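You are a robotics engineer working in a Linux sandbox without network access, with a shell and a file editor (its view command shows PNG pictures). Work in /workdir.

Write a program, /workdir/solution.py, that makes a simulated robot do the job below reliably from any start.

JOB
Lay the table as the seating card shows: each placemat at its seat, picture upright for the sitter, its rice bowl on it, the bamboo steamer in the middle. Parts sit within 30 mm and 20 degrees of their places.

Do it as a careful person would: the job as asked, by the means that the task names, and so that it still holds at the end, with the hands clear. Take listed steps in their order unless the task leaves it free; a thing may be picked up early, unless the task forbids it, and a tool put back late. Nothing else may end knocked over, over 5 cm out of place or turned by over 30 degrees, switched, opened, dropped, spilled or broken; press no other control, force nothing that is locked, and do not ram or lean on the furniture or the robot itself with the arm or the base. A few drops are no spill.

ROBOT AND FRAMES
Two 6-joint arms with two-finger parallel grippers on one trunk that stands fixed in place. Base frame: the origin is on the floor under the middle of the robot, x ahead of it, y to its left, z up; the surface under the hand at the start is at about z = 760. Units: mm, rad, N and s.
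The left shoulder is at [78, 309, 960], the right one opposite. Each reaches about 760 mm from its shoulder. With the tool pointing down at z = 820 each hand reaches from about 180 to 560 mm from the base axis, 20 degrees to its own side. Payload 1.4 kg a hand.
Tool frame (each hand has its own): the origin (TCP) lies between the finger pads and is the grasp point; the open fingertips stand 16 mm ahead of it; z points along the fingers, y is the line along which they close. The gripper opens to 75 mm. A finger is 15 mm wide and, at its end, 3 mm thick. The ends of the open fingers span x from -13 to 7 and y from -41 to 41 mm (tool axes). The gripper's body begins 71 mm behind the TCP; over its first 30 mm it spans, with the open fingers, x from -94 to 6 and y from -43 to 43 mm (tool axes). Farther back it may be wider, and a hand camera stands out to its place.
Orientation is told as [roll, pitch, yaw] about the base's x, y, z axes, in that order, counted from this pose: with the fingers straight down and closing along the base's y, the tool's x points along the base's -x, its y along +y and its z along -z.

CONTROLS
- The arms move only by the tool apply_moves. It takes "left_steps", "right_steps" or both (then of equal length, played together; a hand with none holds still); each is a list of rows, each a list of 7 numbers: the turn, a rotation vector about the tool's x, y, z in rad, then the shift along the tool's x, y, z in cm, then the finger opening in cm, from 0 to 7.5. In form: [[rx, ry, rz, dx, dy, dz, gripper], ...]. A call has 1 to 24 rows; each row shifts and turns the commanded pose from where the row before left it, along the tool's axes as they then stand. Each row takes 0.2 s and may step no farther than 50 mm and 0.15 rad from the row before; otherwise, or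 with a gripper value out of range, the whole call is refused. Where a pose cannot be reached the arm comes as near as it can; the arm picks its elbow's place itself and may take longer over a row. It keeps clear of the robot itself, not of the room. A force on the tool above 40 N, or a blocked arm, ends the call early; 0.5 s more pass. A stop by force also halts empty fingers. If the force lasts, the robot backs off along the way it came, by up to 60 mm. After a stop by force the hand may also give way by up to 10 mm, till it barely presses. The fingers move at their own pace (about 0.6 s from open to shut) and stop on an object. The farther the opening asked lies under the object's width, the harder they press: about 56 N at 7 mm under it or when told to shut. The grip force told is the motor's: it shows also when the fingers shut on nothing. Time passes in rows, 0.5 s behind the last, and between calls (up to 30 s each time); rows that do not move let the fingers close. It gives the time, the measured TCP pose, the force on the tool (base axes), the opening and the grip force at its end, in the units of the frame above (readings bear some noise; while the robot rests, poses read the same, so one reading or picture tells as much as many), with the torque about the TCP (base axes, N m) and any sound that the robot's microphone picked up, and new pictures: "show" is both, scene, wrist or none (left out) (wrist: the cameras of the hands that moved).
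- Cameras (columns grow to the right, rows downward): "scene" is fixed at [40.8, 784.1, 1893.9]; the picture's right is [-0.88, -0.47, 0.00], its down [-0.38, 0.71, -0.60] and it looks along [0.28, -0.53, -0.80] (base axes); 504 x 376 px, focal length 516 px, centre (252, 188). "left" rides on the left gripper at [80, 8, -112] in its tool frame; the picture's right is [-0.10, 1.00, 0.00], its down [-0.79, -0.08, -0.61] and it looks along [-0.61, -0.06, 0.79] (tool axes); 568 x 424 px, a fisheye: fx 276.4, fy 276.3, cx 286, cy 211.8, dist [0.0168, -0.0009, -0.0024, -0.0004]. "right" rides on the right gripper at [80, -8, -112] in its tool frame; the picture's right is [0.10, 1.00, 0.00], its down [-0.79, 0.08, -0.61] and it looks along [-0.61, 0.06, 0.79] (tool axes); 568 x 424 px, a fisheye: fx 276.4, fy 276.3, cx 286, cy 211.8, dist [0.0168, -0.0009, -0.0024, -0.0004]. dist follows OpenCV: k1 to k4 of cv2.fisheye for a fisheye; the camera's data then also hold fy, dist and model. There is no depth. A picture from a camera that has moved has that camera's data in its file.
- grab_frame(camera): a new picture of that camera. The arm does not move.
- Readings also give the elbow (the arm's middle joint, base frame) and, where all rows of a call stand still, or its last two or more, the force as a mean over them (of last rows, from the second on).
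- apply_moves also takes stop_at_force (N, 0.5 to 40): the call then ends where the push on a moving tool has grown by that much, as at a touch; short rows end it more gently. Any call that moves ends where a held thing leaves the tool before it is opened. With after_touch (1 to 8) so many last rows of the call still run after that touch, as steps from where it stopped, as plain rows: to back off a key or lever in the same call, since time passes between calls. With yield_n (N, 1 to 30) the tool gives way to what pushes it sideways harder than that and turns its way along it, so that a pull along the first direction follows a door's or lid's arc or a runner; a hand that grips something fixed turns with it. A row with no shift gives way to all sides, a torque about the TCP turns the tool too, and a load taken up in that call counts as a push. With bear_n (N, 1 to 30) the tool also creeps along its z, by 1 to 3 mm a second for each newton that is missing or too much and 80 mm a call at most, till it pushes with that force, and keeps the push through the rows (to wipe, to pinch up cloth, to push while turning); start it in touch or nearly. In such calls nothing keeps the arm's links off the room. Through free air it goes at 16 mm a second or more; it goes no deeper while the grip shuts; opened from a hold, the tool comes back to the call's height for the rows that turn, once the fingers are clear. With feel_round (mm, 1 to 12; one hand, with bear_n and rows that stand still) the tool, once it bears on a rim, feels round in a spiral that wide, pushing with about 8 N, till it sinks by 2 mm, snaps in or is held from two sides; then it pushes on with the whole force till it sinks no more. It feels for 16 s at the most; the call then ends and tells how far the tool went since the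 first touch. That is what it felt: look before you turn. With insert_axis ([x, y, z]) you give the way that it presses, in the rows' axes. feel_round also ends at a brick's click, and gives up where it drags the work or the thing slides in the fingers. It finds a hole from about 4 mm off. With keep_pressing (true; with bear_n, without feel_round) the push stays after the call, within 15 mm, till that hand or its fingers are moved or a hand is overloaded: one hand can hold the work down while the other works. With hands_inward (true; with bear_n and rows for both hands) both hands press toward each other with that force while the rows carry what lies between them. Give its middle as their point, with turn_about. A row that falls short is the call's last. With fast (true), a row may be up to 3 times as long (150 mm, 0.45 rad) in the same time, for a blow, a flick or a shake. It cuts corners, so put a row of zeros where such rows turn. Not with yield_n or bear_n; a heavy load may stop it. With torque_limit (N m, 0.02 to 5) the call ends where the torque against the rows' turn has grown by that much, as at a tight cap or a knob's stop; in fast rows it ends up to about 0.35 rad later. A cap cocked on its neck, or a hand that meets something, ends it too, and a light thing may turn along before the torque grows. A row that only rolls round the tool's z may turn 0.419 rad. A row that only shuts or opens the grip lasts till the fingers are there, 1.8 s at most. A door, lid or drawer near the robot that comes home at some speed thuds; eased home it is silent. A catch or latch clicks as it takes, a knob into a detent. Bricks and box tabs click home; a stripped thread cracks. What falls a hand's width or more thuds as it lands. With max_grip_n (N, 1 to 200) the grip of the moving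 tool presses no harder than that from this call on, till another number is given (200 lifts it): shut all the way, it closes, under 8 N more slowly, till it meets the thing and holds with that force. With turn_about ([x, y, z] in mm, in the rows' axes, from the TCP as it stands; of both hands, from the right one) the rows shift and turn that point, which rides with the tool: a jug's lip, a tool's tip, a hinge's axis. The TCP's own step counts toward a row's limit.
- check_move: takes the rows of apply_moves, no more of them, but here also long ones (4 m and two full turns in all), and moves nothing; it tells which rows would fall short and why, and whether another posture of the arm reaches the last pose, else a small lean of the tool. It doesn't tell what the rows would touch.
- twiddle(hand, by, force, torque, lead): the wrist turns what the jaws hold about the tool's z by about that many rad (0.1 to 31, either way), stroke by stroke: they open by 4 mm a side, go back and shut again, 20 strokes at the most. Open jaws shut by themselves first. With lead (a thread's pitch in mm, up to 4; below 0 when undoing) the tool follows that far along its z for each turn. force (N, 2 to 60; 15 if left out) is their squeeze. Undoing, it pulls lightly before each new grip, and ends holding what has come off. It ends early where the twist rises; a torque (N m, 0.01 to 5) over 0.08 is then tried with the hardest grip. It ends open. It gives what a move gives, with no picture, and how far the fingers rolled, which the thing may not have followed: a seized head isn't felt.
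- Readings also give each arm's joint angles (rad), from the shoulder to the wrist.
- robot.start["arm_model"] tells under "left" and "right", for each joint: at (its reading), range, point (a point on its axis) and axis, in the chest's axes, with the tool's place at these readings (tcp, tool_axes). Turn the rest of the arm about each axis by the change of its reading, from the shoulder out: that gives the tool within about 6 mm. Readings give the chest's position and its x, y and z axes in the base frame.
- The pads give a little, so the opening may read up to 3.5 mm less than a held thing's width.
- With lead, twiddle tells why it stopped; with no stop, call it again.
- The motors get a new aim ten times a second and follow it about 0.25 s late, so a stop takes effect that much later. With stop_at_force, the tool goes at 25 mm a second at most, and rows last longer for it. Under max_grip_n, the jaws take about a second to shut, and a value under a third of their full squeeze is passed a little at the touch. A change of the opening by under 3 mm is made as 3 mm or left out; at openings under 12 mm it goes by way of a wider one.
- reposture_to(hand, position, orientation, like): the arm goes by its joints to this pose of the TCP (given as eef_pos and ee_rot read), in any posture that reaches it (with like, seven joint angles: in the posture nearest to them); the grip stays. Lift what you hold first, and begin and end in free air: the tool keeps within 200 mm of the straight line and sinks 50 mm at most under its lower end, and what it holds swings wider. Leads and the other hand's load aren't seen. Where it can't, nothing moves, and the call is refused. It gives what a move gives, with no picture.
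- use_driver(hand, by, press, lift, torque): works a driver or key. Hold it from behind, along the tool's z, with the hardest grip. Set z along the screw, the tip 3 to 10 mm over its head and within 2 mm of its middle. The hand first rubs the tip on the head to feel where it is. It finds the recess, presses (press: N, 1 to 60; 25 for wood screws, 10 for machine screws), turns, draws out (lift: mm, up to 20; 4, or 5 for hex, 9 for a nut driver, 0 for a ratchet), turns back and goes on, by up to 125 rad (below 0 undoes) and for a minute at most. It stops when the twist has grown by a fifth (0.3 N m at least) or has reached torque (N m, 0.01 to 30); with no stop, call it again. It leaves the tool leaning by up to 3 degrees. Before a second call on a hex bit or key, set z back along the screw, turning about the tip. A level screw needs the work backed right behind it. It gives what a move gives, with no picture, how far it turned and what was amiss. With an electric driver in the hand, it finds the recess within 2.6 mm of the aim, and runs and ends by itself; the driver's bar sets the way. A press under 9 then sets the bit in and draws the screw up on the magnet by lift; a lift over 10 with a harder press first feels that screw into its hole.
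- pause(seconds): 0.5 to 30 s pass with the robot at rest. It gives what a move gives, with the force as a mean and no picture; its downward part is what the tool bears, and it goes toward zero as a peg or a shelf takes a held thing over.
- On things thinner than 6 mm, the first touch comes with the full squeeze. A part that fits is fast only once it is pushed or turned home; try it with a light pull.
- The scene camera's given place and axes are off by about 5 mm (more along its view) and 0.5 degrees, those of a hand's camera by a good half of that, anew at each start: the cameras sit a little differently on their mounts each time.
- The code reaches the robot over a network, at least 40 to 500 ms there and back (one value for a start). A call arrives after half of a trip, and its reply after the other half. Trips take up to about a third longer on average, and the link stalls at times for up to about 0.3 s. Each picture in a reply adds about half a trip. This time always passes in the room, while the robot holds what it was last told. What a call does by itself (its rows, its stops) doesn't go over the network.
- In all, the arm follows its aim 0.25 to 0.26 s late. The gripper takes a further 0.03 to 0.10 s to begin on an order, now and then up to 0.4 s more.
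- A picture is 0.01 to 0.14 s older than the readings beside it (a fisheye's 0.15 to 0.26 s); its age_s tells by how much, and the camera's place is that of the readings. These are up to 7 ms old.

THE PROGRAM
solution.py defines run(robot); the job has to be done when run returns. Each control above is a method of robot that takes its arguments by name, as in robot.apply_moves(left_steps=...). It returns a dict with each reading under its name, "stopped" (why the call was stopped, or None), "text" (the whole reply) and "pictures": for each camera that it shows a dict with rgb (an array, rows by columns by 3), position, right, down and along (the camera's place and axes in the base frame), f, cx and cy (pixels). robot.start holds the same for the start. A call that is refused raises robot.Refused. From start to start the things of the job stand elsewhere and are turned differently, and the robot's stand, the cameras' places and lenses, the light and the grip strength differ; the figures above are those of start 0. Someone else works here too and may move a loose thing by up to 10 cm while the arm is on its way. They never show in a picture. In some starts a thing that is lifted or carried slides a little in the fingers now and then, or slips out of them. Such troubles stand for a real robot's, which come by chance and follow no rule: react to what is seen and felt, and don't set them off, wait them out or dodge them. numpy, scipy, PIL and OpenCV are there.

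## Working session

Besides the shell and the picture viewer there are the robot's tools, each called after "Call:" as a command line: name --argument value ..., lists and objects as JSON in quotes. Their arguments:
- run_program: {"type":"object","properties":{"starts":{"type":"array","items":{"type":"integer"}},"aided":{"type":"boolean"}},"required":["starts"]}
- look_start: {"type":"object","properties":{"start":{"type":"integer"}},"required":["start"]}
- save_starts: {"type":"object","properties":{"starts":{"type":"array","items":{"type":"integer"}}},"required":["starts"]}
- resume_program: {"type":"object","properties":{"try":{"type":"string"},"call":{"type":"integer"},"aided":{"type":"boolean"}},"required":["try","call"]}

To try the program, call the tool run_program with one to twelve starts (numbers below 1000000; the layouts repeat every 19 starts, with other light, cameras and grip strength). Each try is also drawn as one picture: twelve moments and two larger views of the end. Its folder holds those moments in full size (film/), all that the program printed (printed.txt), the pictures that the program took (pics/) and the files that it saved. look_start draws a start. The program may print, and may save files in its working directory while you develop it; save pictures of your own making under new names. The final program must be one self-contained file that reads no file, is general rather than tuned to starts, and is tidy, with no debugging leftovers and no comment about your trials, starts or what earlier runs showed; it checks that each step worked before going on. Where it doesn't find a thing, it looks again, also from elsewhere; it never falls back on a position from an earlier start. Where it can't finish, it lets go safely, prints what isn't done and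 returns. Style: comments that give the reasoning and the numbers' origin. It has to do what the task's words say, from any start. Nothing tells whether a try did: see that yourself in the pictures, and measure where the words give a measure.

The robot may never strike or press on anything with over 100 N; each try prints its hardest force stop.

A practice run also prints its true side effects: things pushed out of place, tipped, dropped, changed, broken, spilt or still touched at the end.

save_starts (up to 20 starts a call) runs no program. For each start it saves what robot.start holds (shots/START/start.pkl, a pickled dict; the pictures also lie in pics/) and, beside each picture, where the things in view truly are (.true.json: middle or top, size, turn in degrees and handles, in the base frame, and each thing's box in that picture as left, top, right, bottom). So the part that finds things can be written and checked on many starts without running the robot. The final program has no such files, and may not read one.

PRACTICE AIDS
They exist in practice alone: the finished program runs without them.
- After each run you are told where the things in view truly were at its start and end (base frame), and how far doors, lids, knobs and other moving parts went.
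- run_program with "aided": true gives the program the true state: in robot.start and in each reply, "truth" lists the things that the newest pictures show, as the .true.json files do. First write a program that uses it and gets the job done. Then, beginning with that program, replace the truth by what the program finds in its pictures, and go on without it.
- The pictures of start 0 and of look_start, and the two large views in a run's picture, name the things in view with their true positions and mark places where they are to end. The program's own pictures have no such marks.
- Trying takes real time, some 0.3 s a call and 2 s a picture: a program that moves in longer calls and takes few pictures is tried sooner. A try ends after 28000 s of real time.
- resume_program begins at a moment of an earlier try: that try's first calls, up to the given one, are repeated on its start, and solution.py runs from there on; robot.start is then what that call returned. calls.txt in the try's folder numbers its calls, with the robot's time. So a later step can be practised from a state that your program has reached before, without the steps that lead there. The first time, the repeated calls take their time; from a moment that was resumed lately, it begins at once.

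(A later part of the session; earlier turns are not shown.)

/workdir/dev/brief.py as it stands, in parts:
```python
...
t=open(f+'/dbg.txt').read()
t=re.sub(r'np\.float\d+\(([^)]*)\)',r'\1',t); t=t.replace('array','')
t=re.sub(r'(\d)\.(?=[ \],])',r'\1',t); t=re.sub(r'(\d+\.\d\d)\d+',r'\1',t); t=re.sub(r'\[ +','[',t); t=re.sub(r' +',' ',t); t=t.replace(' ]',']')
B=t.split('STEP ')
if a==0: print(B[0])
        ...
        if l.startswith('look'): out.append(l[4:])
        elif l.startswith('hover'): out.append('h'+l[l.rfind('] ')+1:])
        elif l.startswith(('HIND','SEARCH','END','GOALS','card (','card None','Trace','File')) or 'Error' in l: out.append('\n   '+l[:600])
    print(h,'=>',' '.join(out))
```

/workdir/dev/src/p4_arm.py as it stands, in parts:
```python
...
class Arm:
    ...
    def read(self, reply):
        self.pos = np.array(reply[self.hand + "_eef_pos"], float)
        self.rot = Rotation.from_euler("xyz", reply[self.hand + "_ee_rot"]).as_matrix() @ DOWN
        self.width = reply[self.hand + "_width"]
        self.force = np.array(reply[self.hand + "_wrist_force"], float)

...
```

```bash
cd /workdir; ls runs/033_start20 | head -20; cat runs/033_start20/printed.txt | cut -c1-300; for s in 20 24 16 7; do tail -1 runs/033_start$s/dbg.txt | cut -c1-330; done; python3 dev/brief.py runs/033_start20 | cut -c1-330
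```

```text
calls.txt
dbg.txt
film
film.png
log.pkl
pics
printed.txt
solution.py
A move through the air was cut short: left arm: out of reach
The table is laid.
steps 31 time 1044 looks 98 cpu 106
GOALS {'dog': [585.0, -516.0], 'cat': [323.0, -26.0], 'rabbit': [528.0, 488.0], 'brown': [729.0, -285.0], 'pink': [698.0, 274.0]} middle [540. -15.] table [567. -16.] 3.2783848507098177 card [796.  90.] [804.  55.]
GOALS {'dog': [529.0, -464.0], 'cat': [269.0, 24.0], 'rabbit': [473.0, 534.0], 'pink': [640.0, 322.0], 'brown': [672.0, -235.0]} middle [484.  34.] table [511.  34.] 3.2218202987681495 card [706. -15.] [712.   9.]
GOALS {'dog': [534.0, -512.0], 'rabbit': [479.0, 486.0], 'cat': [274.0, -23.0], 'pink': [647.0, 274.0], 'brown': [678.0, -283.0]} middle [490. -13.] table [517. -14.] 3.1208870386195775 card [729. -83.] [763. -73.]
GOALS {'rabbit': [477.0, 531.0], 'dog': [532.0, -472.0], 'cat': [272.0, 17.0], 'pink': [646.0, 317.0], 'brown': [677.0, -244.0]} middle [489.  28.] table [516.  32.] 3.065432572398631 card [733. 110.] [735.  77.]
table [567 -16] 3.27 [702 1239] [[0, 2, 3], [0, 1, 2, 3], [0, 1, 2, 3], [0, 3], [0, 1], [0, 1], [0, 3]]
card [-11 -500 -245 4 -10 505 146 -278 146 282] [-28 3] [15 12 8 13 15]
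card view right 470 [0] (([796, 90]), 13.81) True
MAP bowl[310 317] bowl[353 159] brown[491 -23]a-99/4 dog[518 -95]/1 rabbit[554 77]a-15 mat[496 -114] mat[482 -19]/1 bowl[316 -236] bowl[341 -487] bowl[516 280] steamer[565 -384] bias [0 1 -0 1 -2 -1] [0 -1 -2 0 1 1]

0 c12 t20 park l bowl[516 280] to [339 462]  => h [0 -2] #6 l bowl[349 462]d[10 0] ERR pink b[560 74]z762t0 map mat[482 -19]/1 da0 #7 r dog[518 -95]a-39/1d[0 0] ERR pink b[560 74]z762t0 map mat[482 -19]/1 da0 dog pl[517 -97]z766t0 map dog[518 -95]a-39/1 da-5
1 c32 t65 park r bowl[341 -487] to [328 -570]  => h [-1 -2] #9 r ERR pink b[560 74]z762t0 map mat[482 -19]/1 da0 dog pl[517 -97]z766t0 map dog[518 -95]a-39/1 da-5
2 c48 t91 park r steamer[563 -382] to [368 -398]  => h [1 -0] #11 r brown[485 -33]a-99/4d[-7 -10] dog[513 -102]a-39/1d[-5 -7] ERR pink b[560 74]z762t0 map mat[482 -19]/1 da0 dog pl[517 -97]z766t0 map dog[513 -102]a-39/1 da-5
3 c64 t119 card l card to (([800, 65]), 16.98)  => h None 
   card (([801, 68]), 16.70) expected [800 65] 16.98
4 c77 t146 card l card to (([803, 55]), 18.35)  => h None 
   card (([803, 56]), 18.26) expected [803 55] 18.35 #16 r ERR pink b[560 74]z762t0 map mat[482 -19]/1 da0 dog pl[517 -97]z766t0 map dog[514 -96]a-39/1 da-5 #17 r ERR pink b[560 74]z762t0 map mat[482 -19]/1 da0 dog pl[517 -97]z766t0 map dog[513 -94]a-39/1 da-5 #18 l bowl[308 325]d[-2 10] ERR pink b[560 74]z762t0 map mat[482 -19]
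5 c99 t189 park l bowl[351 162] to [306 170]  => h [5 4] #21 l ERR pink b[560 74]z762t0 map mat[482 -19]/1 da0 dog pl[517 -97]z766t0 map dog[513 -94]a-39/1 da-5 #22 l dog[521 -89]a-39/1d[7 5] mat[499 -102]d[7 5] ERR pink b[560 74]z762t0 map mat[482 -19]/1 da0 dog pl[517 -97]z766t0 map dog[521 -89]a-39/1 da-5 #23 l ERR pink b[560
6 c121 t227 skim a mat off r brown[490 -24]a-99/4 to [514 -55]  => h None #26 r -mat[482 -19]/1 brown[550 -104]a-99/2d[36 -49] dog[517 -101]a-39/1d[-1 -8] ERR pink b[560 74]z762t0 map mat[495 -111] da0 #27 r ERR pink b[560 74]z762t0 map mat[495 -111] da0
7 c148 t274 skim a mat off r rabbit[553 76]a-18 to [531 109]  => h None #29 r +mat[552 89] rabbit[533 108]a-18/1d[2 -1] #30 r
8 c174 t315 peel r brown[552 -104]a-99/2 to [634 -205] rho 71 tilt 0.55 => h None #32 r -brown[634 -205]/2 +mat[596 -120]/2 dog[547 -90]a-39/1d[30 11] ERR dog pl[548 -88]z766t0 map dog[547 -90]a-39/1 da20 #33 r ERR dog pl[548 -88]z766t0 map dog[547 -90]a-39/1 da20 #34 l ERR dog pl[548 -88]z766t0 map dog[544 -83]a-39/1 da20
9 c193 t354 peel l rabbit[532 110]a-21/1 to [480 207] rho 74 tilt 0.20 => h None #36 l rabbit[489 216]a-3/1d[9 9] pink[553 87]a6d[1 -4] brown[596 -120]a-63/2d[0 0] ERR dog pl[548 -88]z766t0 map dog[545 -86]a-39/1 da20 #37 l ERR dog pl[548 -88]z766t0 map dog[545 -86]a-39/1 da20
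10 c210 t384 peel l rabbit[488 220]a-3/1 to [502 271] rho 60 tilt 0.20 => h None #39 l rabbit[506 269]a-0d[4 -2] ERR dog pl[548 -88]z766t0 map dog[545 -87]a-39/1 da20
11 c224 t406 drag l rabbit[506 269]a-0 to [528 488] turn -0 rho 15 tilt 0.20 => h None #41 l rabbit[528 502]a-3d[0 14] ERR dog pl[548 -88]z766t0 map dog[545 -87]a-39/1 da20
12 c239 t430 drag l pink[554 85]a6 to [693 292] turn 6 rho 15 tilt 0.55 => h None #43 l pink[700 317]a-6d[7 25] ERR dog pl[548 -88]z766t0 map dog[545 -85]a-39/1 da20 
   card (([803, 56]), 18.41) expected [803 56] 18.26
13 c261 t470 drag l pink[700 317]a-6 to [697 292] turn 0 rho 15 tilt 0.60 => h None #46 l pink[701 291]a-6d[4 -1] ERR dog pl[548 -88]z766t0 map dog[545 -85]a-39/1 da20 
   card (([804, 55]), 18.16) expected [803 56] 18.41 #48 r ERR dog pl[548 -88]z766t0 map dog[545 -85]a-39/1 da20
14 c280 t505 peel r brown[597 -118]a-63/2 to [647 -250] rho 60 tilt 0.50 => h None #50 r dog[552 -91]a-39/1d[7 -6] brown[629 -268]a-30d[-18 -18] ERR dog pl[553 -89]z766t0 map dog[552 -91]a-39/1 da23
15 c296 t530 drag r brown[629 -268]a-30 to [729 -285] turn -27 rho 75 tilt 0.50 => h None #52 r brown[738 -271]a-3d[9 14]
16 c309 t553 drag r brown[738 -271]a-3 to [729 -285] turn -2 rho 75 tilt 0.65 => h None #54 r brown[730 -288]a3d[1 -3]
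17 c321 t573 peel l dog[554 -88]a-15/1 to [591 50] rho 63 tilt 0.55 => h None #56 l dog[601 58]a-21d[11 9] cat[497 -108]a-57d[1 5]
18 c336 t601 drag r cat[497 -108]a-57 to [323 -26] turn -57 rho 75 tilt 0.20 => h None #58 r cat[306 -8]d[-16 18] #59 r
19 c355 t634 drag r dog[601 55]a-21 to [567 -400] turn -16 rho 35 tilt 0.50 => h None #61 r dog[589 -401]d[22 -1] brown[741 -314]a-15d[12 -28] #62 r dog[589 -401]a39d[0 0]
20 c377 t672 drag r brown[742 -314]a-15 to [729 -285] turn -15 rho 75 tilt 0.50 => h None #64 r brown[733 -272]a3d[4 13]
21 c390 t695 drag r dog[589 -401]a39 to [585 -516] turn 39 rho 75 tilt 0.20 => h None #66 r dog[586 -526]a3d[1 -10] #67 l cat[306 -7]a-3d[-0 1]
22 c406 t720 drag l cat[306 -7]a-3 to [323 -26] turn -3 rho 64 tilt 0.20 => h None #69 l cat[308 -6]d[-15 20] #70 l cat[308 -6]a-3d[0 0]
23 c419 t742 drag r cat[308 -6]a-3 to [323 -26] turn -3 rho 64 tilt 0.20 => h None #72 r cat[325 -30]a-6d[2 -4] #73 r
24 c435 t769 set r bowl[335 -574] to [730 -278]  => h [-2 -2] #75 r bowl[735 -288]d[5 -10] #76 l
25 c455 t810 set l bowl[348 462] to [698 281]  => h [1 -2] #78 l bowl[707 280]d[10 -1] #79 r
26 c475 t849 set r bowl[316 -235] to [585 -521]  => h [-4 -0] #81 r bowl[593 -524]d[8 -4] #82 l
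27 c495 t886 set l bowl[309 319] to [528 495]  => h [1 -3] #84 l bowl[541 491]d[14 -4] #85 l
28 c513 t918 set l bowl[313 173] to [324 -26]  => h [3 -0] #87 l #88 r
29 c532 t952 set r steamer[374 -398] to [548 -15]  => h [-2 -2] #90 r steamer[555 -28]d[7 -13]
30 c549 t985 set l steamer[555 -28] to [548 -15]  => h [4 5] 
   HINDERED ['time: 1012.8', "left hand out of reach, approached as far as the arm can: row 1 (row 1: the arm can't take that pose from this posture; short by 0.0 mm and 0.07 rad)", "left joints allow a turn about the tool's z of: [0.17, -0.87]"] [498 57 804] [513 50 802] [-33 58 46 177 -1 108] 
   HINDERED ['time: 1018.7', 'left hand out of reach, approached as far as the arm can: row 13 (row 13: joint 4 at its end (1 is at the shoulder); short by 12.0 mm and 0.12 rad)', "left joints allow a turn about the tool's z of: [1.57, -0.17]"] [466 53 989] [443 52 1020] [-33 34 37 158 1 1] #92 l bowl[710 292]d[-2 16] pink[701 2
   END bowl[541 490] bowl[321 -26] dog[585 -526]a6 rabbit[528 501]a-3 cat[326 -28]a-3 bowl[592 -524] bowl[734 -289] bowl[708 280] steamer[543 -13] pink[700 290]a-6 brown[732 -272]a3 
   GOALS {'dog': [585.0, -516.0], 'cat': [323.0, -26.0], 'rabbit': [528.0, 488.0], 'brown': [729.0, -285.0], 'pink': [698.0, 274.0]} middle [540 -15] table [567 -16] 3.27 card [796 90] [804 55]
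```

View /workdir/runs/033_start20/film.png

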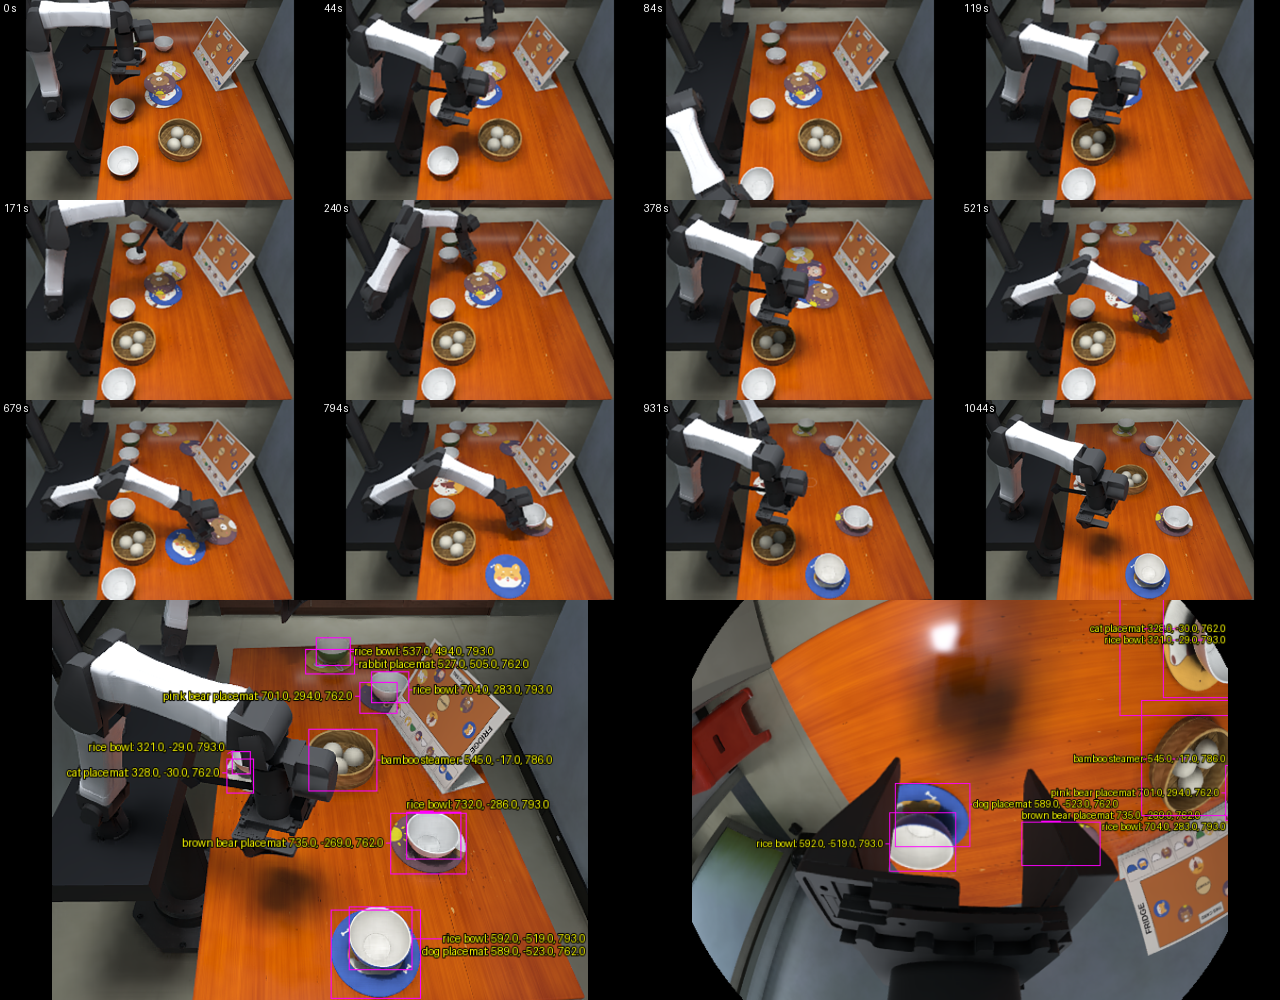

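```bash
cd /workdir; python3 - <<'E'
s=open('dev/brief.py').read()
s=s.replace("B=t.split('STEP ')","if len(sys.argv)<5: t=re.sub(r' ERR pink b[^ ]* [^ ]* map (None|mat\\[[^]]*\\]\\S*) da0(?=\\n)','',t)\nB=t.split('STEP ')")
s=s.replace("elif l.startswith('hover')","elif l.startswith('skim: '): out.append(l[6:])\n        elif l.startswith('h '): out.append(l[2:])\n        elif l.startswith('hover')")
s=s.replace("print(h,'=>',' '.join(out))","print(h.replace('skim a mat off','skim'),'=>',' '.join(out).replace('h None ',''))")
open('dev/brief.py','w').write(s)
E
python3 dev/brief.py runs/033_start24 | cut -c1-300
```

```text
table [511 34] 3.22 [701 1239] [[0, 1, 2], [1, 3], [0, 1, 3], [0, 3], [0, 1], [0, 1], [0]]
card [-11 -499 -243 3 -10 501 145 280 145 -278] [-27 1] [9 9 7 8 8]
card view right 470 [0] (([706, -15]), -2.85) True
MAP bowl[251 243] bowl[306 435] bowl[479 364] brown[436 45]a-93/3 dog[451 -28]/1 mat[432 -39] rabbit[506 140]a-12 bowl[300 -446] bowl[267 -256] mat[506 -336] steamer[510 -342] bias [1 1 1 -1 -0 3] [0 -1 -1 1 1 3]

0 c12 t19 park l bowl[479 364] to [222 549]  => h [-2 -5] #6 l bowl[295 433]d[-11 -3] bowl[206 549]d[-16 0] #7 r bowl[292 -446]d[-8 0] steamer[476 -330]d[-34 12] ERR pink b[518 134]z762t0 map mat[425 -41] da0 bamboo[514 -339]z786t0 map steamer[476 -330] da0
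1 c33 t67 park r bowl[260 -256] to [240 -131]  => #9 r -bowl[260 -256] +bowl[282 -311] ERR pink b[518 134]z762t0 map mat[426 -42] da0 bamboo[514 -339]z786t0 map steamer[476 -330] da0
2 c37 t74 park r bowl[291 -446] to [292 -168]  => h [3 3] #11 r bowl[242 243]d[-10 0] bowl[286 -161]d[-6 7] steamer[506 -341]d[30 -11]
3 c54 t111 park r steamer[506 -341] to [329 -476]  => h [2 1] #13 r dog[446 -31]a-36/1d[0 0] steamer[337 -488]d[7 -11]
4 c70 t139 card r card to (([705, 2]), -5.00)  => 
   card (([705, -4]), -3.67) expected [705 2] -5.00
5 c81 t160 card r card to (([707, 9]), -4.33)  => 
   card (([706, 8]), -4.38) expected [707 9] -4.33 #18 r brown[427 45]a-93/3d[-9 -0]
6 c94 t185 peel r brown[427 45]a-93/3 to [290 96] rho 60 tilt 0.25 => #20 r brown[290 120]d[-0 24]
7 c108 t208 drag l rabbit[506 139]a-9 to [473 534] turn -9 rho 35 tilt 0.20 => #22 l rabbit[469 554]a-0d[-4 20]
8 c127 t243 drag l rabbit[469 554]a-0 to [473 534] turn -0 rho 0 tilt 0.20 => #24 l rabbit[474 538]a-0d[1 3] #25 r
9 c143 t268 peel r dog[446 -28]a-36/1 to [509 -89] rho 77 tilt 0.15 => #27 r bowl[246 244]d[4 -7] bowl[301 444]d[6 11] brown[292 118]a-84d[2 -2] dog[522 -106]a15/1d[14 -17] cat[429 -42]a-48d[6 -3] #28 r
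10 c160 t299 peel l dog[521 -103]a15/1 to [521 120] rho 60 tilt 0.45 => #30 l dog[561 155]a-30/1d[40 35] cat[459 131]a-48d[33 171] ERR cat pl[465 132]z762t0 map cat[459 131]a-48 da-48 pink b[481 532]z762t0 map mat[506 -336] da0 
   card (([706, 7]), -4.56) expected [706 8] -4.38 #32 l dog[562 163]a-30/1d[0 8] ERR cat pl[465 132]z762t0 map cat[459 137]a-48 da-48 pink b[481 532]z762t0 map mat[506 -336] da0
11 c182 t343 peel l dog[562 163]a-30/1 to [470 -43] rho 64 tilt 0.40 => #34 l dog[473 -82]a24/1d[3 -39] cat[397 -11]a-39d[-62 -148] steamer[332 -480]d[-4 8] 
   card (([707, 8]), -4.33) expected [706 7] -4.56 #36 l
12 c204 t385 skim r dog[472 -82]a24/1 to [457 -46]  => thick 5.0 #38 r brown[265 122]a-87d[-27 5] dog[476 -82]a24/1d[20 -36] #39 r
13 c220 t419 peel r dog[475 -82]a24/1 to [536 -140] rho 67 tilt 0.30 => #41 r dog[555 -133]a18d[19 7] 
   card (([714, 9]), -2.55) expected [707 8] -4.33 #43 r -mat[506 -336]
14 c236 t445 drag r dog[555 -133]a18 to [529 -464] turn 17 rho 35 tilt 0.20 => #45 r dog[521 -476]a-9d[-8 -12] 
   card (([713, 8]), -2.63) expected [714 9] -2.55 #47 r
15 c257 t482 drag r dog[519 -477]a-9 to [529 -464] turn -6 rho 75 tilt 0.20 => #49 r dog[533 -463]a-6d[4 2] #50 l bowl[295 428]d[-2 -22] rabbit[467 532]a-0d[-7 -6]
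16 c273 t508 skim l rabbit[467 532]a-0 to [489 500]  => thick 6.8 2.4 2.0 3.7 3.4 4.9 5.2 5.3 5.7 5.4 #52 l +pink[493 517] rabbit[542 473]a-15/1d[53 -27] #53 l bowl[252 246]d[10 -2] bowl[304 438]d[9 10]
17 c298 t549 peel l rabbit[541 474]a-15/1 to [575 346] rho 60 tilt 0.30 => #55 l rabbit[586 332]a-12d[10 -13] pink[504 491]a24d[11 -28]
18 c313 t574 aside l rabbit[586 332]a-12 to [446 301] turn -12 rho 64 tilt 0.20 => #57 l rabbit[430 307]a-9d[-16 5]
19 c327 t597 drag l pink[501 491]a24 to [640 322] turn 23 rho 52 tilt 0.20 => #59 l pink[640 311]a-9d[-0 -11] #60 l
20 c344 t625 drag l rabbit[433 305]a-9 to [473 534] turn -9 rho 35 tilt 0.20 => #62 l rabbit[472 536]a9d[-1 2] #63 r bowl[241 248]d[-10 2] bowl[297 451]d[-6 13] bowl[204 577]d[-2 27]
21 c362 t655 aside r cat[399 -11]a-42 to [375 -43] turn -18 rho 75 tilt 0.20 => #65 r cat[372 -49]a-30d[-3 -6]
22 c374 t674 drag r brown[265 123]a-87 to [538 -87] turn -60 rho 52 tilt 0.60 => #67 r brown[539 -97]a-24d[1 -10]
23 c394 t710 drag r brown[539 -97]a-24 to [602 -270] turn -9 rho 15 tilt 0.25 => #69 r brown[601 -265]a-18d[-1 5]
24 c409 t736 TURN r brown[601 -265]a-18 to [537 -244] turn -18 rho 75 tilt 0.20 => #71 r brown[531 -239]a-3d[-5 5]
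25 c422 t757 drag r brown[531 -239]a-3 to [668 -248] turn -3 rho 35 tilt 0.40 => #73 r brown[676 -255]a-0d[8 -6] 
   card (([712, 9]), -2.64) expected [713 8] -2.63 #75 r
26 c440 t786 drag r cat[372 -50]a-30 to [269 24] turn -29 rho 75 tilt 0.00 => #77 r cat[288 26]a12d[19 2]
27 c453 t808 drag l cat[288 26]a12 to [269 24] turn 3 rho 75 tilt 0.20 => #79 l #80 r cat[265 22]a15d[0 0]
28 c470 t837 TURN r cat[265 22]a15 to [321 24] turn 15 rho 75 tilt 0.20 => #82 r cat[335 32]a3d[13 8]
29 c484 t857 drag r cat[335 32]a3 to [269 24] turn 3 rho 52 tilt 0.20 => #84 r cat[268 26]a-0d[-1 2] #85 r
30 c499 t879 set r bowl[287 -161] to [674 -245]  => h [-1 4] #87 r bowl[683 -252]d[9 -7] #88 l bowl[297 431]d[-1 -17] bowl[207 548]d[3 -27]
31 c519 t917 set l bowl[207 548] to [639 313]  => h [1 6] #90 l bowl[641 301]d[2 -12]
32 c536 t950 set l bowl[641 301] to [640 316]  => h [4 6] #92 l bowl[647 323]d[8 7] #93 r
33 c555 t981 set r bowl[281 -307] to [530 -463]  => h [3 -3] #95 r #96 l bowl[243 236]d[0 -11]
34 c575 t1016 set l bowl[296 434] to [470 535]  => h [0 1] #98 l #99 l
35 c593 t1048 set l bowl[242 237] to [267 23]  => h [0 -2] 
   HINDERED ['time: 1065.2', "left joints allow a turn about the tool's z of: [1.74, -2.61]", 'stopped in row 9 (left hand): the held thing left the tool; the commanded pose is now the measured one'] [288 195 834] [312 54 836] [-37 39 75 186 -20 17] #101 l -bowl[242 237] +bowl[239 153] 
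   SEARCH ['no bowl stands at [530 -463]', 'no bowl stands at [267 23]', 'no steamer stands at [493 34]'] #102 r
36 c612 t1080 set l bowl[239 153] to [269 25]  => h [-2 -1] #104 l #105 r
37 c632 t1116 set r steamer[339 -481] to [493 34]  => h [-2 -1] #107 r bowl[685 -260]d[-3 -10] steamer[486 26]d[-6 -8] #108 r #109 l #110 l #111 r #112 r 
   END bowl[472 542] bowl[647 321] brown[675 -254]a-0 dog[532 -462]a-3 cat[269 25]a3 rabbit[470 535]a9 bowl[683 -253] steamer[486 26] bowl[528 -470] pink[638 308]a-9 bowl[265 25] 
   GOALS {'dog': [529.0, -464.0], 'cat': [269.0, 24.0], 'rabbit': [473.0, 534.0], 'pink': [640.0, 322.0], 'brown': [672.0, -235.0]} middle [484 34] table [511 34] 3.22 card [706 -15] [712 9]
```

```bash
cd /workdir; python3 dev/brief.py runs/033_start16 | cut -c1-260;  python3 dev/brief.py runs/033_start7 | cut -c1-260
```

```text
table [517 -14] 3.12 [699 1241] [[0], [1, 3], [0, 1, 2, 3], [0, 3], [0, 1], [0, 1], [0, 3]]
card view right 470 [0] (([729, -85]), 7.23) False
card [-12 499 -11 -502 -243 -2 144 278 145 -282] [-27 -2] [6 13 7 11 11]
card view left 470 [0, 1] (([729, -78]), 6.64) False
card [-10 -498 -11 501 -243 4 146 280 146 -278] [-27 2] [11 7 9 11 10]
card view right 530 [0, 1] (([729, -83]), 7.31) True
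MAP bowl[258 393] bowl[262 177] rabbit[459 85]a-27 dog[454 -90]/1 mat[415 -26]/3 bowl[252 -252] bowl[362 -536] bowl[458 334] mat[439 -115] steamer[498 -344] bias [1 1 0 -1 -3 -2] [2 -1 -0 2 4 0]

0 c18 t30 park l bowl[458 334] to [328 526]  => h [3 12] #8 l bowl[321 545]d[-7 19] #9 r steamer[468 -329]d[-30 15] ERR pink b[468 80]z762t0 map mat[436 -109] da0 bamboo[499 -340]z786t0 map steamer[468 -329] da0
1 c38 t71 park r bowl[252 -252] to [257 -189]  => h [-6 6] #11 r bowl[258 187]d[-4 10] bowl[264 -199]d[7 -11] steamer[494 -338]d[26 -9]
2 c54 t95 park r steamer[494 -338] to [316 -366]  => h [-1 -11] #13 r brown[414 -37]a-111/3d[2 -4]
3 c70 t123 card r card to (([752, -82]), 13.43)  => 
   card (([754, -78]), 12.91) expected [752 -82] 13.43
4 c81 t144 card r card to (([763, -80]), 15.43)  => 
   card (([760, -75]), 14.78) expected [763 -80] 15.43 #18 r dog[454 -89]/1d[0 11] brown[414 -27]a-111/3d[-1 10] mat[435 -106]d[-1 10]
5 c94 t166 peel r brown[414 -27]a-111/3 to [278 37] rho 61 tilt 0.25 => #20 r bowl[255 203]d[-3 16] dog[451 -81]a-54/1d[-3 8] brown[290 78]d[13 42] mat[433 -98]d[-2 8] #21 r dog[455 -93]a-54/1d[4 -12] mat[436 -111]d[3 -13] #22 l rabbit[458 83]a-27d[-1 -11]
6 c113 t201 skim l rabbit[458 83]a-27 to [479 115]  => thick 6.8 1.9 4.4 4.4 4.5 4.9 5.1 5.6 5.0 5.7 #24 l +pink[480 112] rabbit[497 166]a-33/1d[17 51] #25 l
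7 c139 t236 peel l rabbit[498 164]a-33/1 to [473 298] rho 65 tilt 0.20 => #27 l rabbit[498 312]a-30d[25 14] pink[477 121]a-0d[-3 12]
8 c153 t258 drag l rabbit[498 312]a-30 to [479 486] turn -31 rho 64 tilt 0.20 => #29 l rabbit[476 496]a3d[-3 10] #30 l steamer[319 -353]d[-0 10]
9 c169 t282 drag l pink[477 129]a-0 to [647 274] turn -0 rho 15 tilt 0.40 => #32 l pink[659 278]a-0d[11 4] #33 r
10 c187 t311 peel r dog[453 -91]a-54/1 to [545 -117] rho 75 tilt 0.40 => #35 r dog[558 -110]a-3/1d[13 7] brown[294 74]a-90d[2 2] #36 r cat[437 -113]a-66d[2 -5]
11 c202 t338 peel r dog[562 -113]a-3/1 to [562 -256] rho 60 tilt 0.25 => #38 r dog[587 -268]a21d[25 -12]
12 c216 t360 drag r dog[587 -268]a21 to [534 -512] turn 21 rho 52 tilt 0.20 => #40 r dog[532 -530]d[-2 -18] #41 r bowl[252 407]d[-6 14]
13 c235 t388 aside r cat[434 -106]a-66 to [404 -131] turn -17 rho 75 tilt 0.20 => #43 r cat[396 -134]a-57d[-7 -3]
14 c248 t406 drag r brown[292 73]a-93 to [598 -166] turn -66 rho 52 tilt 0.45 => #45 r bowl[248 208]d[-8 15] brown[284 82]a-93d[-8 9] ERR rice b[259 187]z789t0 map bowl[248 208] da0 brown [295 65]z762t0 map brown[284 82]a-93 da-0 #46 r ERR rice b[259 187]z789t
15 c254 t415 drag r brown[286 83]a-93 to [600 -174] turn -67 rho 52 tilt 0.45 => #48 r brown[597 -195]a-36d[-3 -21] ERR rice b[259 187]z789t0 map bowl[249 209] da0
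16 c274 t448 drag r brown[597 -195]a-36 to [617 -247] turn -22 rho 75 tilt 0.55 => #50 r dog[530 -528]a21d[-2 1] brown[618 -239]a-21d[1 8] ERR rice b[259 187]z789t0 map bowl[249 209] da0
17 c288 t471 TURN r brown[618 -239]a-21 to [552 -273] turn -20 rho 75 tilt 0.25 => #52 r brown[559 -291]a12d[7 -19]
18 c301 t490 drag r brown[559 -291]a12 to [663 -290] turn 10 rho 35 tilt 0.40 => #54 r brown[669 -308]a-0d[6 -18] 
   card (([760, -76]), 15.08) expected [760 -75] 14.78
19 c316 t514 drag r brown[669 -308]a-0 to [662 -287] turn -0 rho 35 tilt 0.40 => #57 r brown[671 -290]a3d[9 -3] 
   card (([763, -73]), 15.66) expected [760 -76] 15.08
20 c331 t537 TURN r dog[531 -529]a21 to [522 -455] turn 21 rho 75 tilt 0.35 => #60 r dog[531 -460]a-9d[9 -5]
21 c344 t557 drag r dog[531 -460]a-9 to [534 -512] turn -8 rho 75 tilt 0.35 => #62 r dog[543 -512]d[9 -1] #63 r bowl[253 395]d[1 -9] bowl[257 187]d[7 -22] dog[543 -512]a-6d[0 0]
22 c360 t581 drag r cat[394 -138]a-57 to [274 -23] turn -50 rho 75 tilt 0.00 => #65 r bowl[252 414]d[-2 19] bowl[255 200]d[-2 13] cat[295 -33]a-0d[20 -10]
23 c375 t605 drag r cat[295 -33]a-0 to [274 -23] turn -0 rho 35 tilt 0.20 => #67 r cat[278 -25]a-0d[3 -1] #68 r
24 c390 t627 set r bowl[356 -537] to [673 -288]  => h [-4 -10] #70 r bowl[672 -303]d[-1 -15]
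25 c407 t659 set r bowl[672 -303] to [675 -287]  => h [1 -12] #72 r bowl[674 -301]d[-0 -14] #73 l
26 c426 t692 set l bowl[324 544] to [655 274]  => h [-2 1] #75 l #76 r bowl[255 395]d[3 -20] bowl[258 187]d[3 -13] cat[277 -35]a-0d[-1 -10] steamer[315 -355]d[-2 9]
27 c445 t724 set r bowl[262 -198] to [536 -510]  => h [-9 5] #78 r #79 l
28 c465 t760 set l bowl[257 396] to [480 492]  => h [-1 5] #81 l bowl[486 499]d[7 7] bowl[668 269]d[6 -7] #82 l bowl[258 195]d[-4 13]
29 c483 t790 set l bowl[258 195] to [277 -29]  => h [0 -7] #84 l #85 r steamer[319 -363]d[3 -8]
30 c502 t822 set r steamer[319 -363] to [498 -13]  => h [-2 -4] #87 r brown[667 -282]a3d[-4 11] steamer[506 -17]d[8 -4] #88 r bowl[272 -28]d[-5 7] steamer[480 -16]d[-26 1] ERR bamboo[512 -24]z786t0 map steamer[480 -16] da0 #89 r brown[672 -292]a3d[5 -10] bowl[
   END bowl[486 498] bowl[272 -28] rabbit[476 496]a3 dog[542 -513]a-6 brown[671 -293]a3 bowl[536 -510] bowl[674 -301] bowl[663 275] cat[277 -25]a3 steamer[509 -22] pink[659 278]a-0 
   GOALS {'dog': [534.0, -512.0], 'rabbit': [479.0, 486.0], 'cat': [274.0, -23.0], 'pink': [647.0, 274.0], 'brown': [678.0, -283.0]} middle [490 -13] table [517 -14] 3.12 card [729 -83] [763 -73]
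table [516 32] 3.06 [699 1241] [[0, 2], [0, 1, 3], [0, 1, 2, 3], [0, 3], [0, 1], [0, 1], [0]]
card [-12 501 -10 -504 -245 -2 145 278 146 -284] [-27 -2] [7 15 10 14 14]
card view left 470 [0, 1] (([733, 110]), 3.32) True
MAP bowl[277 436] bowl[288 245] bowl[498 365] brown[437 35]a-102/3 dog[470 -39]/1 rabbit[499 137]a-18 mat[447 -58] steamer[501 -317] bowl[291 -248] bowl[284 -418] bias [1 -0 1 1 -2 -2] [0 0 1 2 3 -2]

0 c13 t27 park l bowl[498 365] to [327 572]  => h [3 6] #6 l #7 r
1 c32 t76 park r bowl[293 -249] to [386 -527]  => h [-7 5] #9 r bowl[381 -538]d[-5 -12]
2 c49 t116 park r steamer[500 -316] to [300 -241]  => h [-2 4] #11 r brown[442 29]a-102/3d[5 -7] steamer[315 -239]d[15 2]
3 c65 t150 card l card to (([732, 90]), 5.76)  => 
   card (([734, 87]), 5.13) expected [732 90] 5.76
4 c77 t177 card l card to (([733, 81]), 5.95)  => 
   card (([734, 87]), 5.25) expected [733 81] 5.95
5 c88 t200 card l card to (([734, 80]), 6.07)  => 
   card (([735, 77]), 6.05) expected [734 80] 6.07 #18 l
6 c101 t230 peel l brown[445 29]a-102/3 to [317 77] rho 60 tilt 0.20 => 
   HINDERED ['time: 255.5', "left hand out of reach, approached as far as the arm can: row 6 (row 6: the arm would meet the robot's body; short by 8.0 mm and 0.03 rad)", "left joints allow a turn about the tool's z of: [0.0, -1.57]"] [254 113 780] [252 114 789
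7 c119 t268 skim r rabbit[495 136]a-18 to [480 155]  => thick 7.9 2.9 3.4 4.3 5.4 7.1 7.1 #23 r +mat[491 151] bowl[332 583]d[0 10] rabbit[470 169]a-18/1d[-10 14] #24 r
8 c141 t310 peel r dog[469 -38]a-45/1 to [551 -87] rho 76 tilt 0.45 => #26 r brown[302 87]a-78d[-3 1] dog[565 -85]a6/1d[13 1] cat[447 -57]a-57d[-1 -4] #27 r
9 c156 t341 peel r dog[565 -81]a9/1 to [565 -205] rho 60 tilt 0.30 => #29 r -steamer[312 -243] +steamer[477 109] dog[584 -220]a21d[19 -14] ERR bamboo[319 -241]z786t0 map steamer[477 109] da0
10 c170 t369 park l steamer[477 109] to [298 -201]  => #31 l -steamer[477 109] +steamer[314 -243] bowl[281 -418]d[-2 21]
11 c175 t379 drag r dog[584 -220]a21 to [532 -472] turn 21 rho 52 tilt 0.20 => #33 r dog[536 -484]a9d[4 -12] #34 l
12 c195 t420 peel l rabbit[472 166]a-18/1 to [447 264] rho 75 tilt 0.20 => #36 l rabbit[435 267]a15/1d[-13 4] pink[490 182]a9d[-3 34] #37 l
13 c211 t453 peel l rabbit[437 271]a15/1 to [459 379] rho 60 tilt 0.20 => #39 l rabbit[431 391]a18d[-28 12] pink[488 194]a9d[-5 8]
14 c224 t478 drag l pink[488 194]a9 to [651 328] turn 8 rho 35 tilt 0.40 => #41 l pink[662 333]a6d[11 5] 
   card (([735, 77]), 6.03) expected [735 77] 6.05
15 c244 t516 drag l pink[662 333]a6 to [651 328] turn 1 rho 75 tilt 0.30 => #44 l pink[651 330]a6d[0 2] 
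   card (([735, 77]), 5.97) expected [735 77] 6.03 #46 l
16 c260 t546 drag l rabbit[431 391]a18 to [477 531] turn 18 rho 52 tilt 0.25 => #48 l rabbit[477 536]a-0d[0 5] #49 r
17 c276 t577 aside r cat[449 -55]a-60 to [412 -85] turn -21 rho 75 tilt 0.25 => #51 r dog[534 -476]a9d[-3 8] cat[408 -91]a-45d[-5 -7]
18 c288 t599 drag r brown[302 87]a-78 to [586 -146] turn -61 rho 52 tilt 0.60 => #53 r brown[593 -148]a-12d[8 -2]
19 c308 t641 drag r brown[593 -148]a-12 to [677 -244] turn -12 rho 52 tilt 0.30 => #55 r brown[673 -214]a-12d[-4 29]
20 c321 t667 drag r brown[673 -214]a-12 to [677 -244] turn -8 rho 75 tilt 0.65 => #57 r brown[682 -245]a-3d[5 -1] #58 r
21 c336 t697 drag r cat[407 -93]a-45 to [272 17] turn -44 rho 75 tilt 0.00 => #60 r cat[300 11]a12d[28 -6]
22 c351 t726 drag l cat[300 11]a12 to [272 17] turn 12 rho 75 tilt 0.00 => #62 l cat[281 9]d[9 -8] #63 l cat[278 9]a-0d[-3 -0] #64 r bowl[283 -422]d[3 -8]
23 c370 t765 set r bowl[283 -422] to [679 -244]  => h [-3 2] #66 r bowl[688 -245]d[8 -0] #67 l
24 c390 t810 set l bowl[331 572] to [649 321]  => h [-1 -2] #69 l bowl[659 329]d[10 8] #70 r
25 c410 t854 set r bowl[380 -540] to [533 -479]  => h [-1 -6] #72 r bowl[541 -475]d[7 4] #73 l
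26 c429 t892 set l bowl[279 435] to [479 533]  => h [-2 3] #75 l bowl[476 543]d[-3 9] #76 l steamer[312 -238]d[-3 8]
27 c447 t929 set l bowl[290 232] to [275 12]  => h [-1 -1] #78 l bowl[273 1]d[-2 -11] #79 r
28 c466 t968 set r steamer[316 -240] to [497 29]  => h [-2 -5] #81 r steamer[499 19]d[2 -10] #82 r #83 r #84 r #85 l #86 l 
   END bowl[476 543] bowl[270 10] bowl[657 329] brown[686 -244]a-3 dog[536 -485]a12 rabbit[478 536]a-0 cat[279 14]a-0 bowl[540 -476] bowl[687 -245] pink[652 326]a6 steamer[499 19] 
   GOALS {'rabbit': [477.0, 531.0], 'dog': [532.0, -472.0], 'cat': [272.0, 17.0], 'pink': [646.0, 317.0], 'brown': [677.0, -244.0]} middle [489 28] table [516 32] 3.06 card [733 110] [735 77]
```

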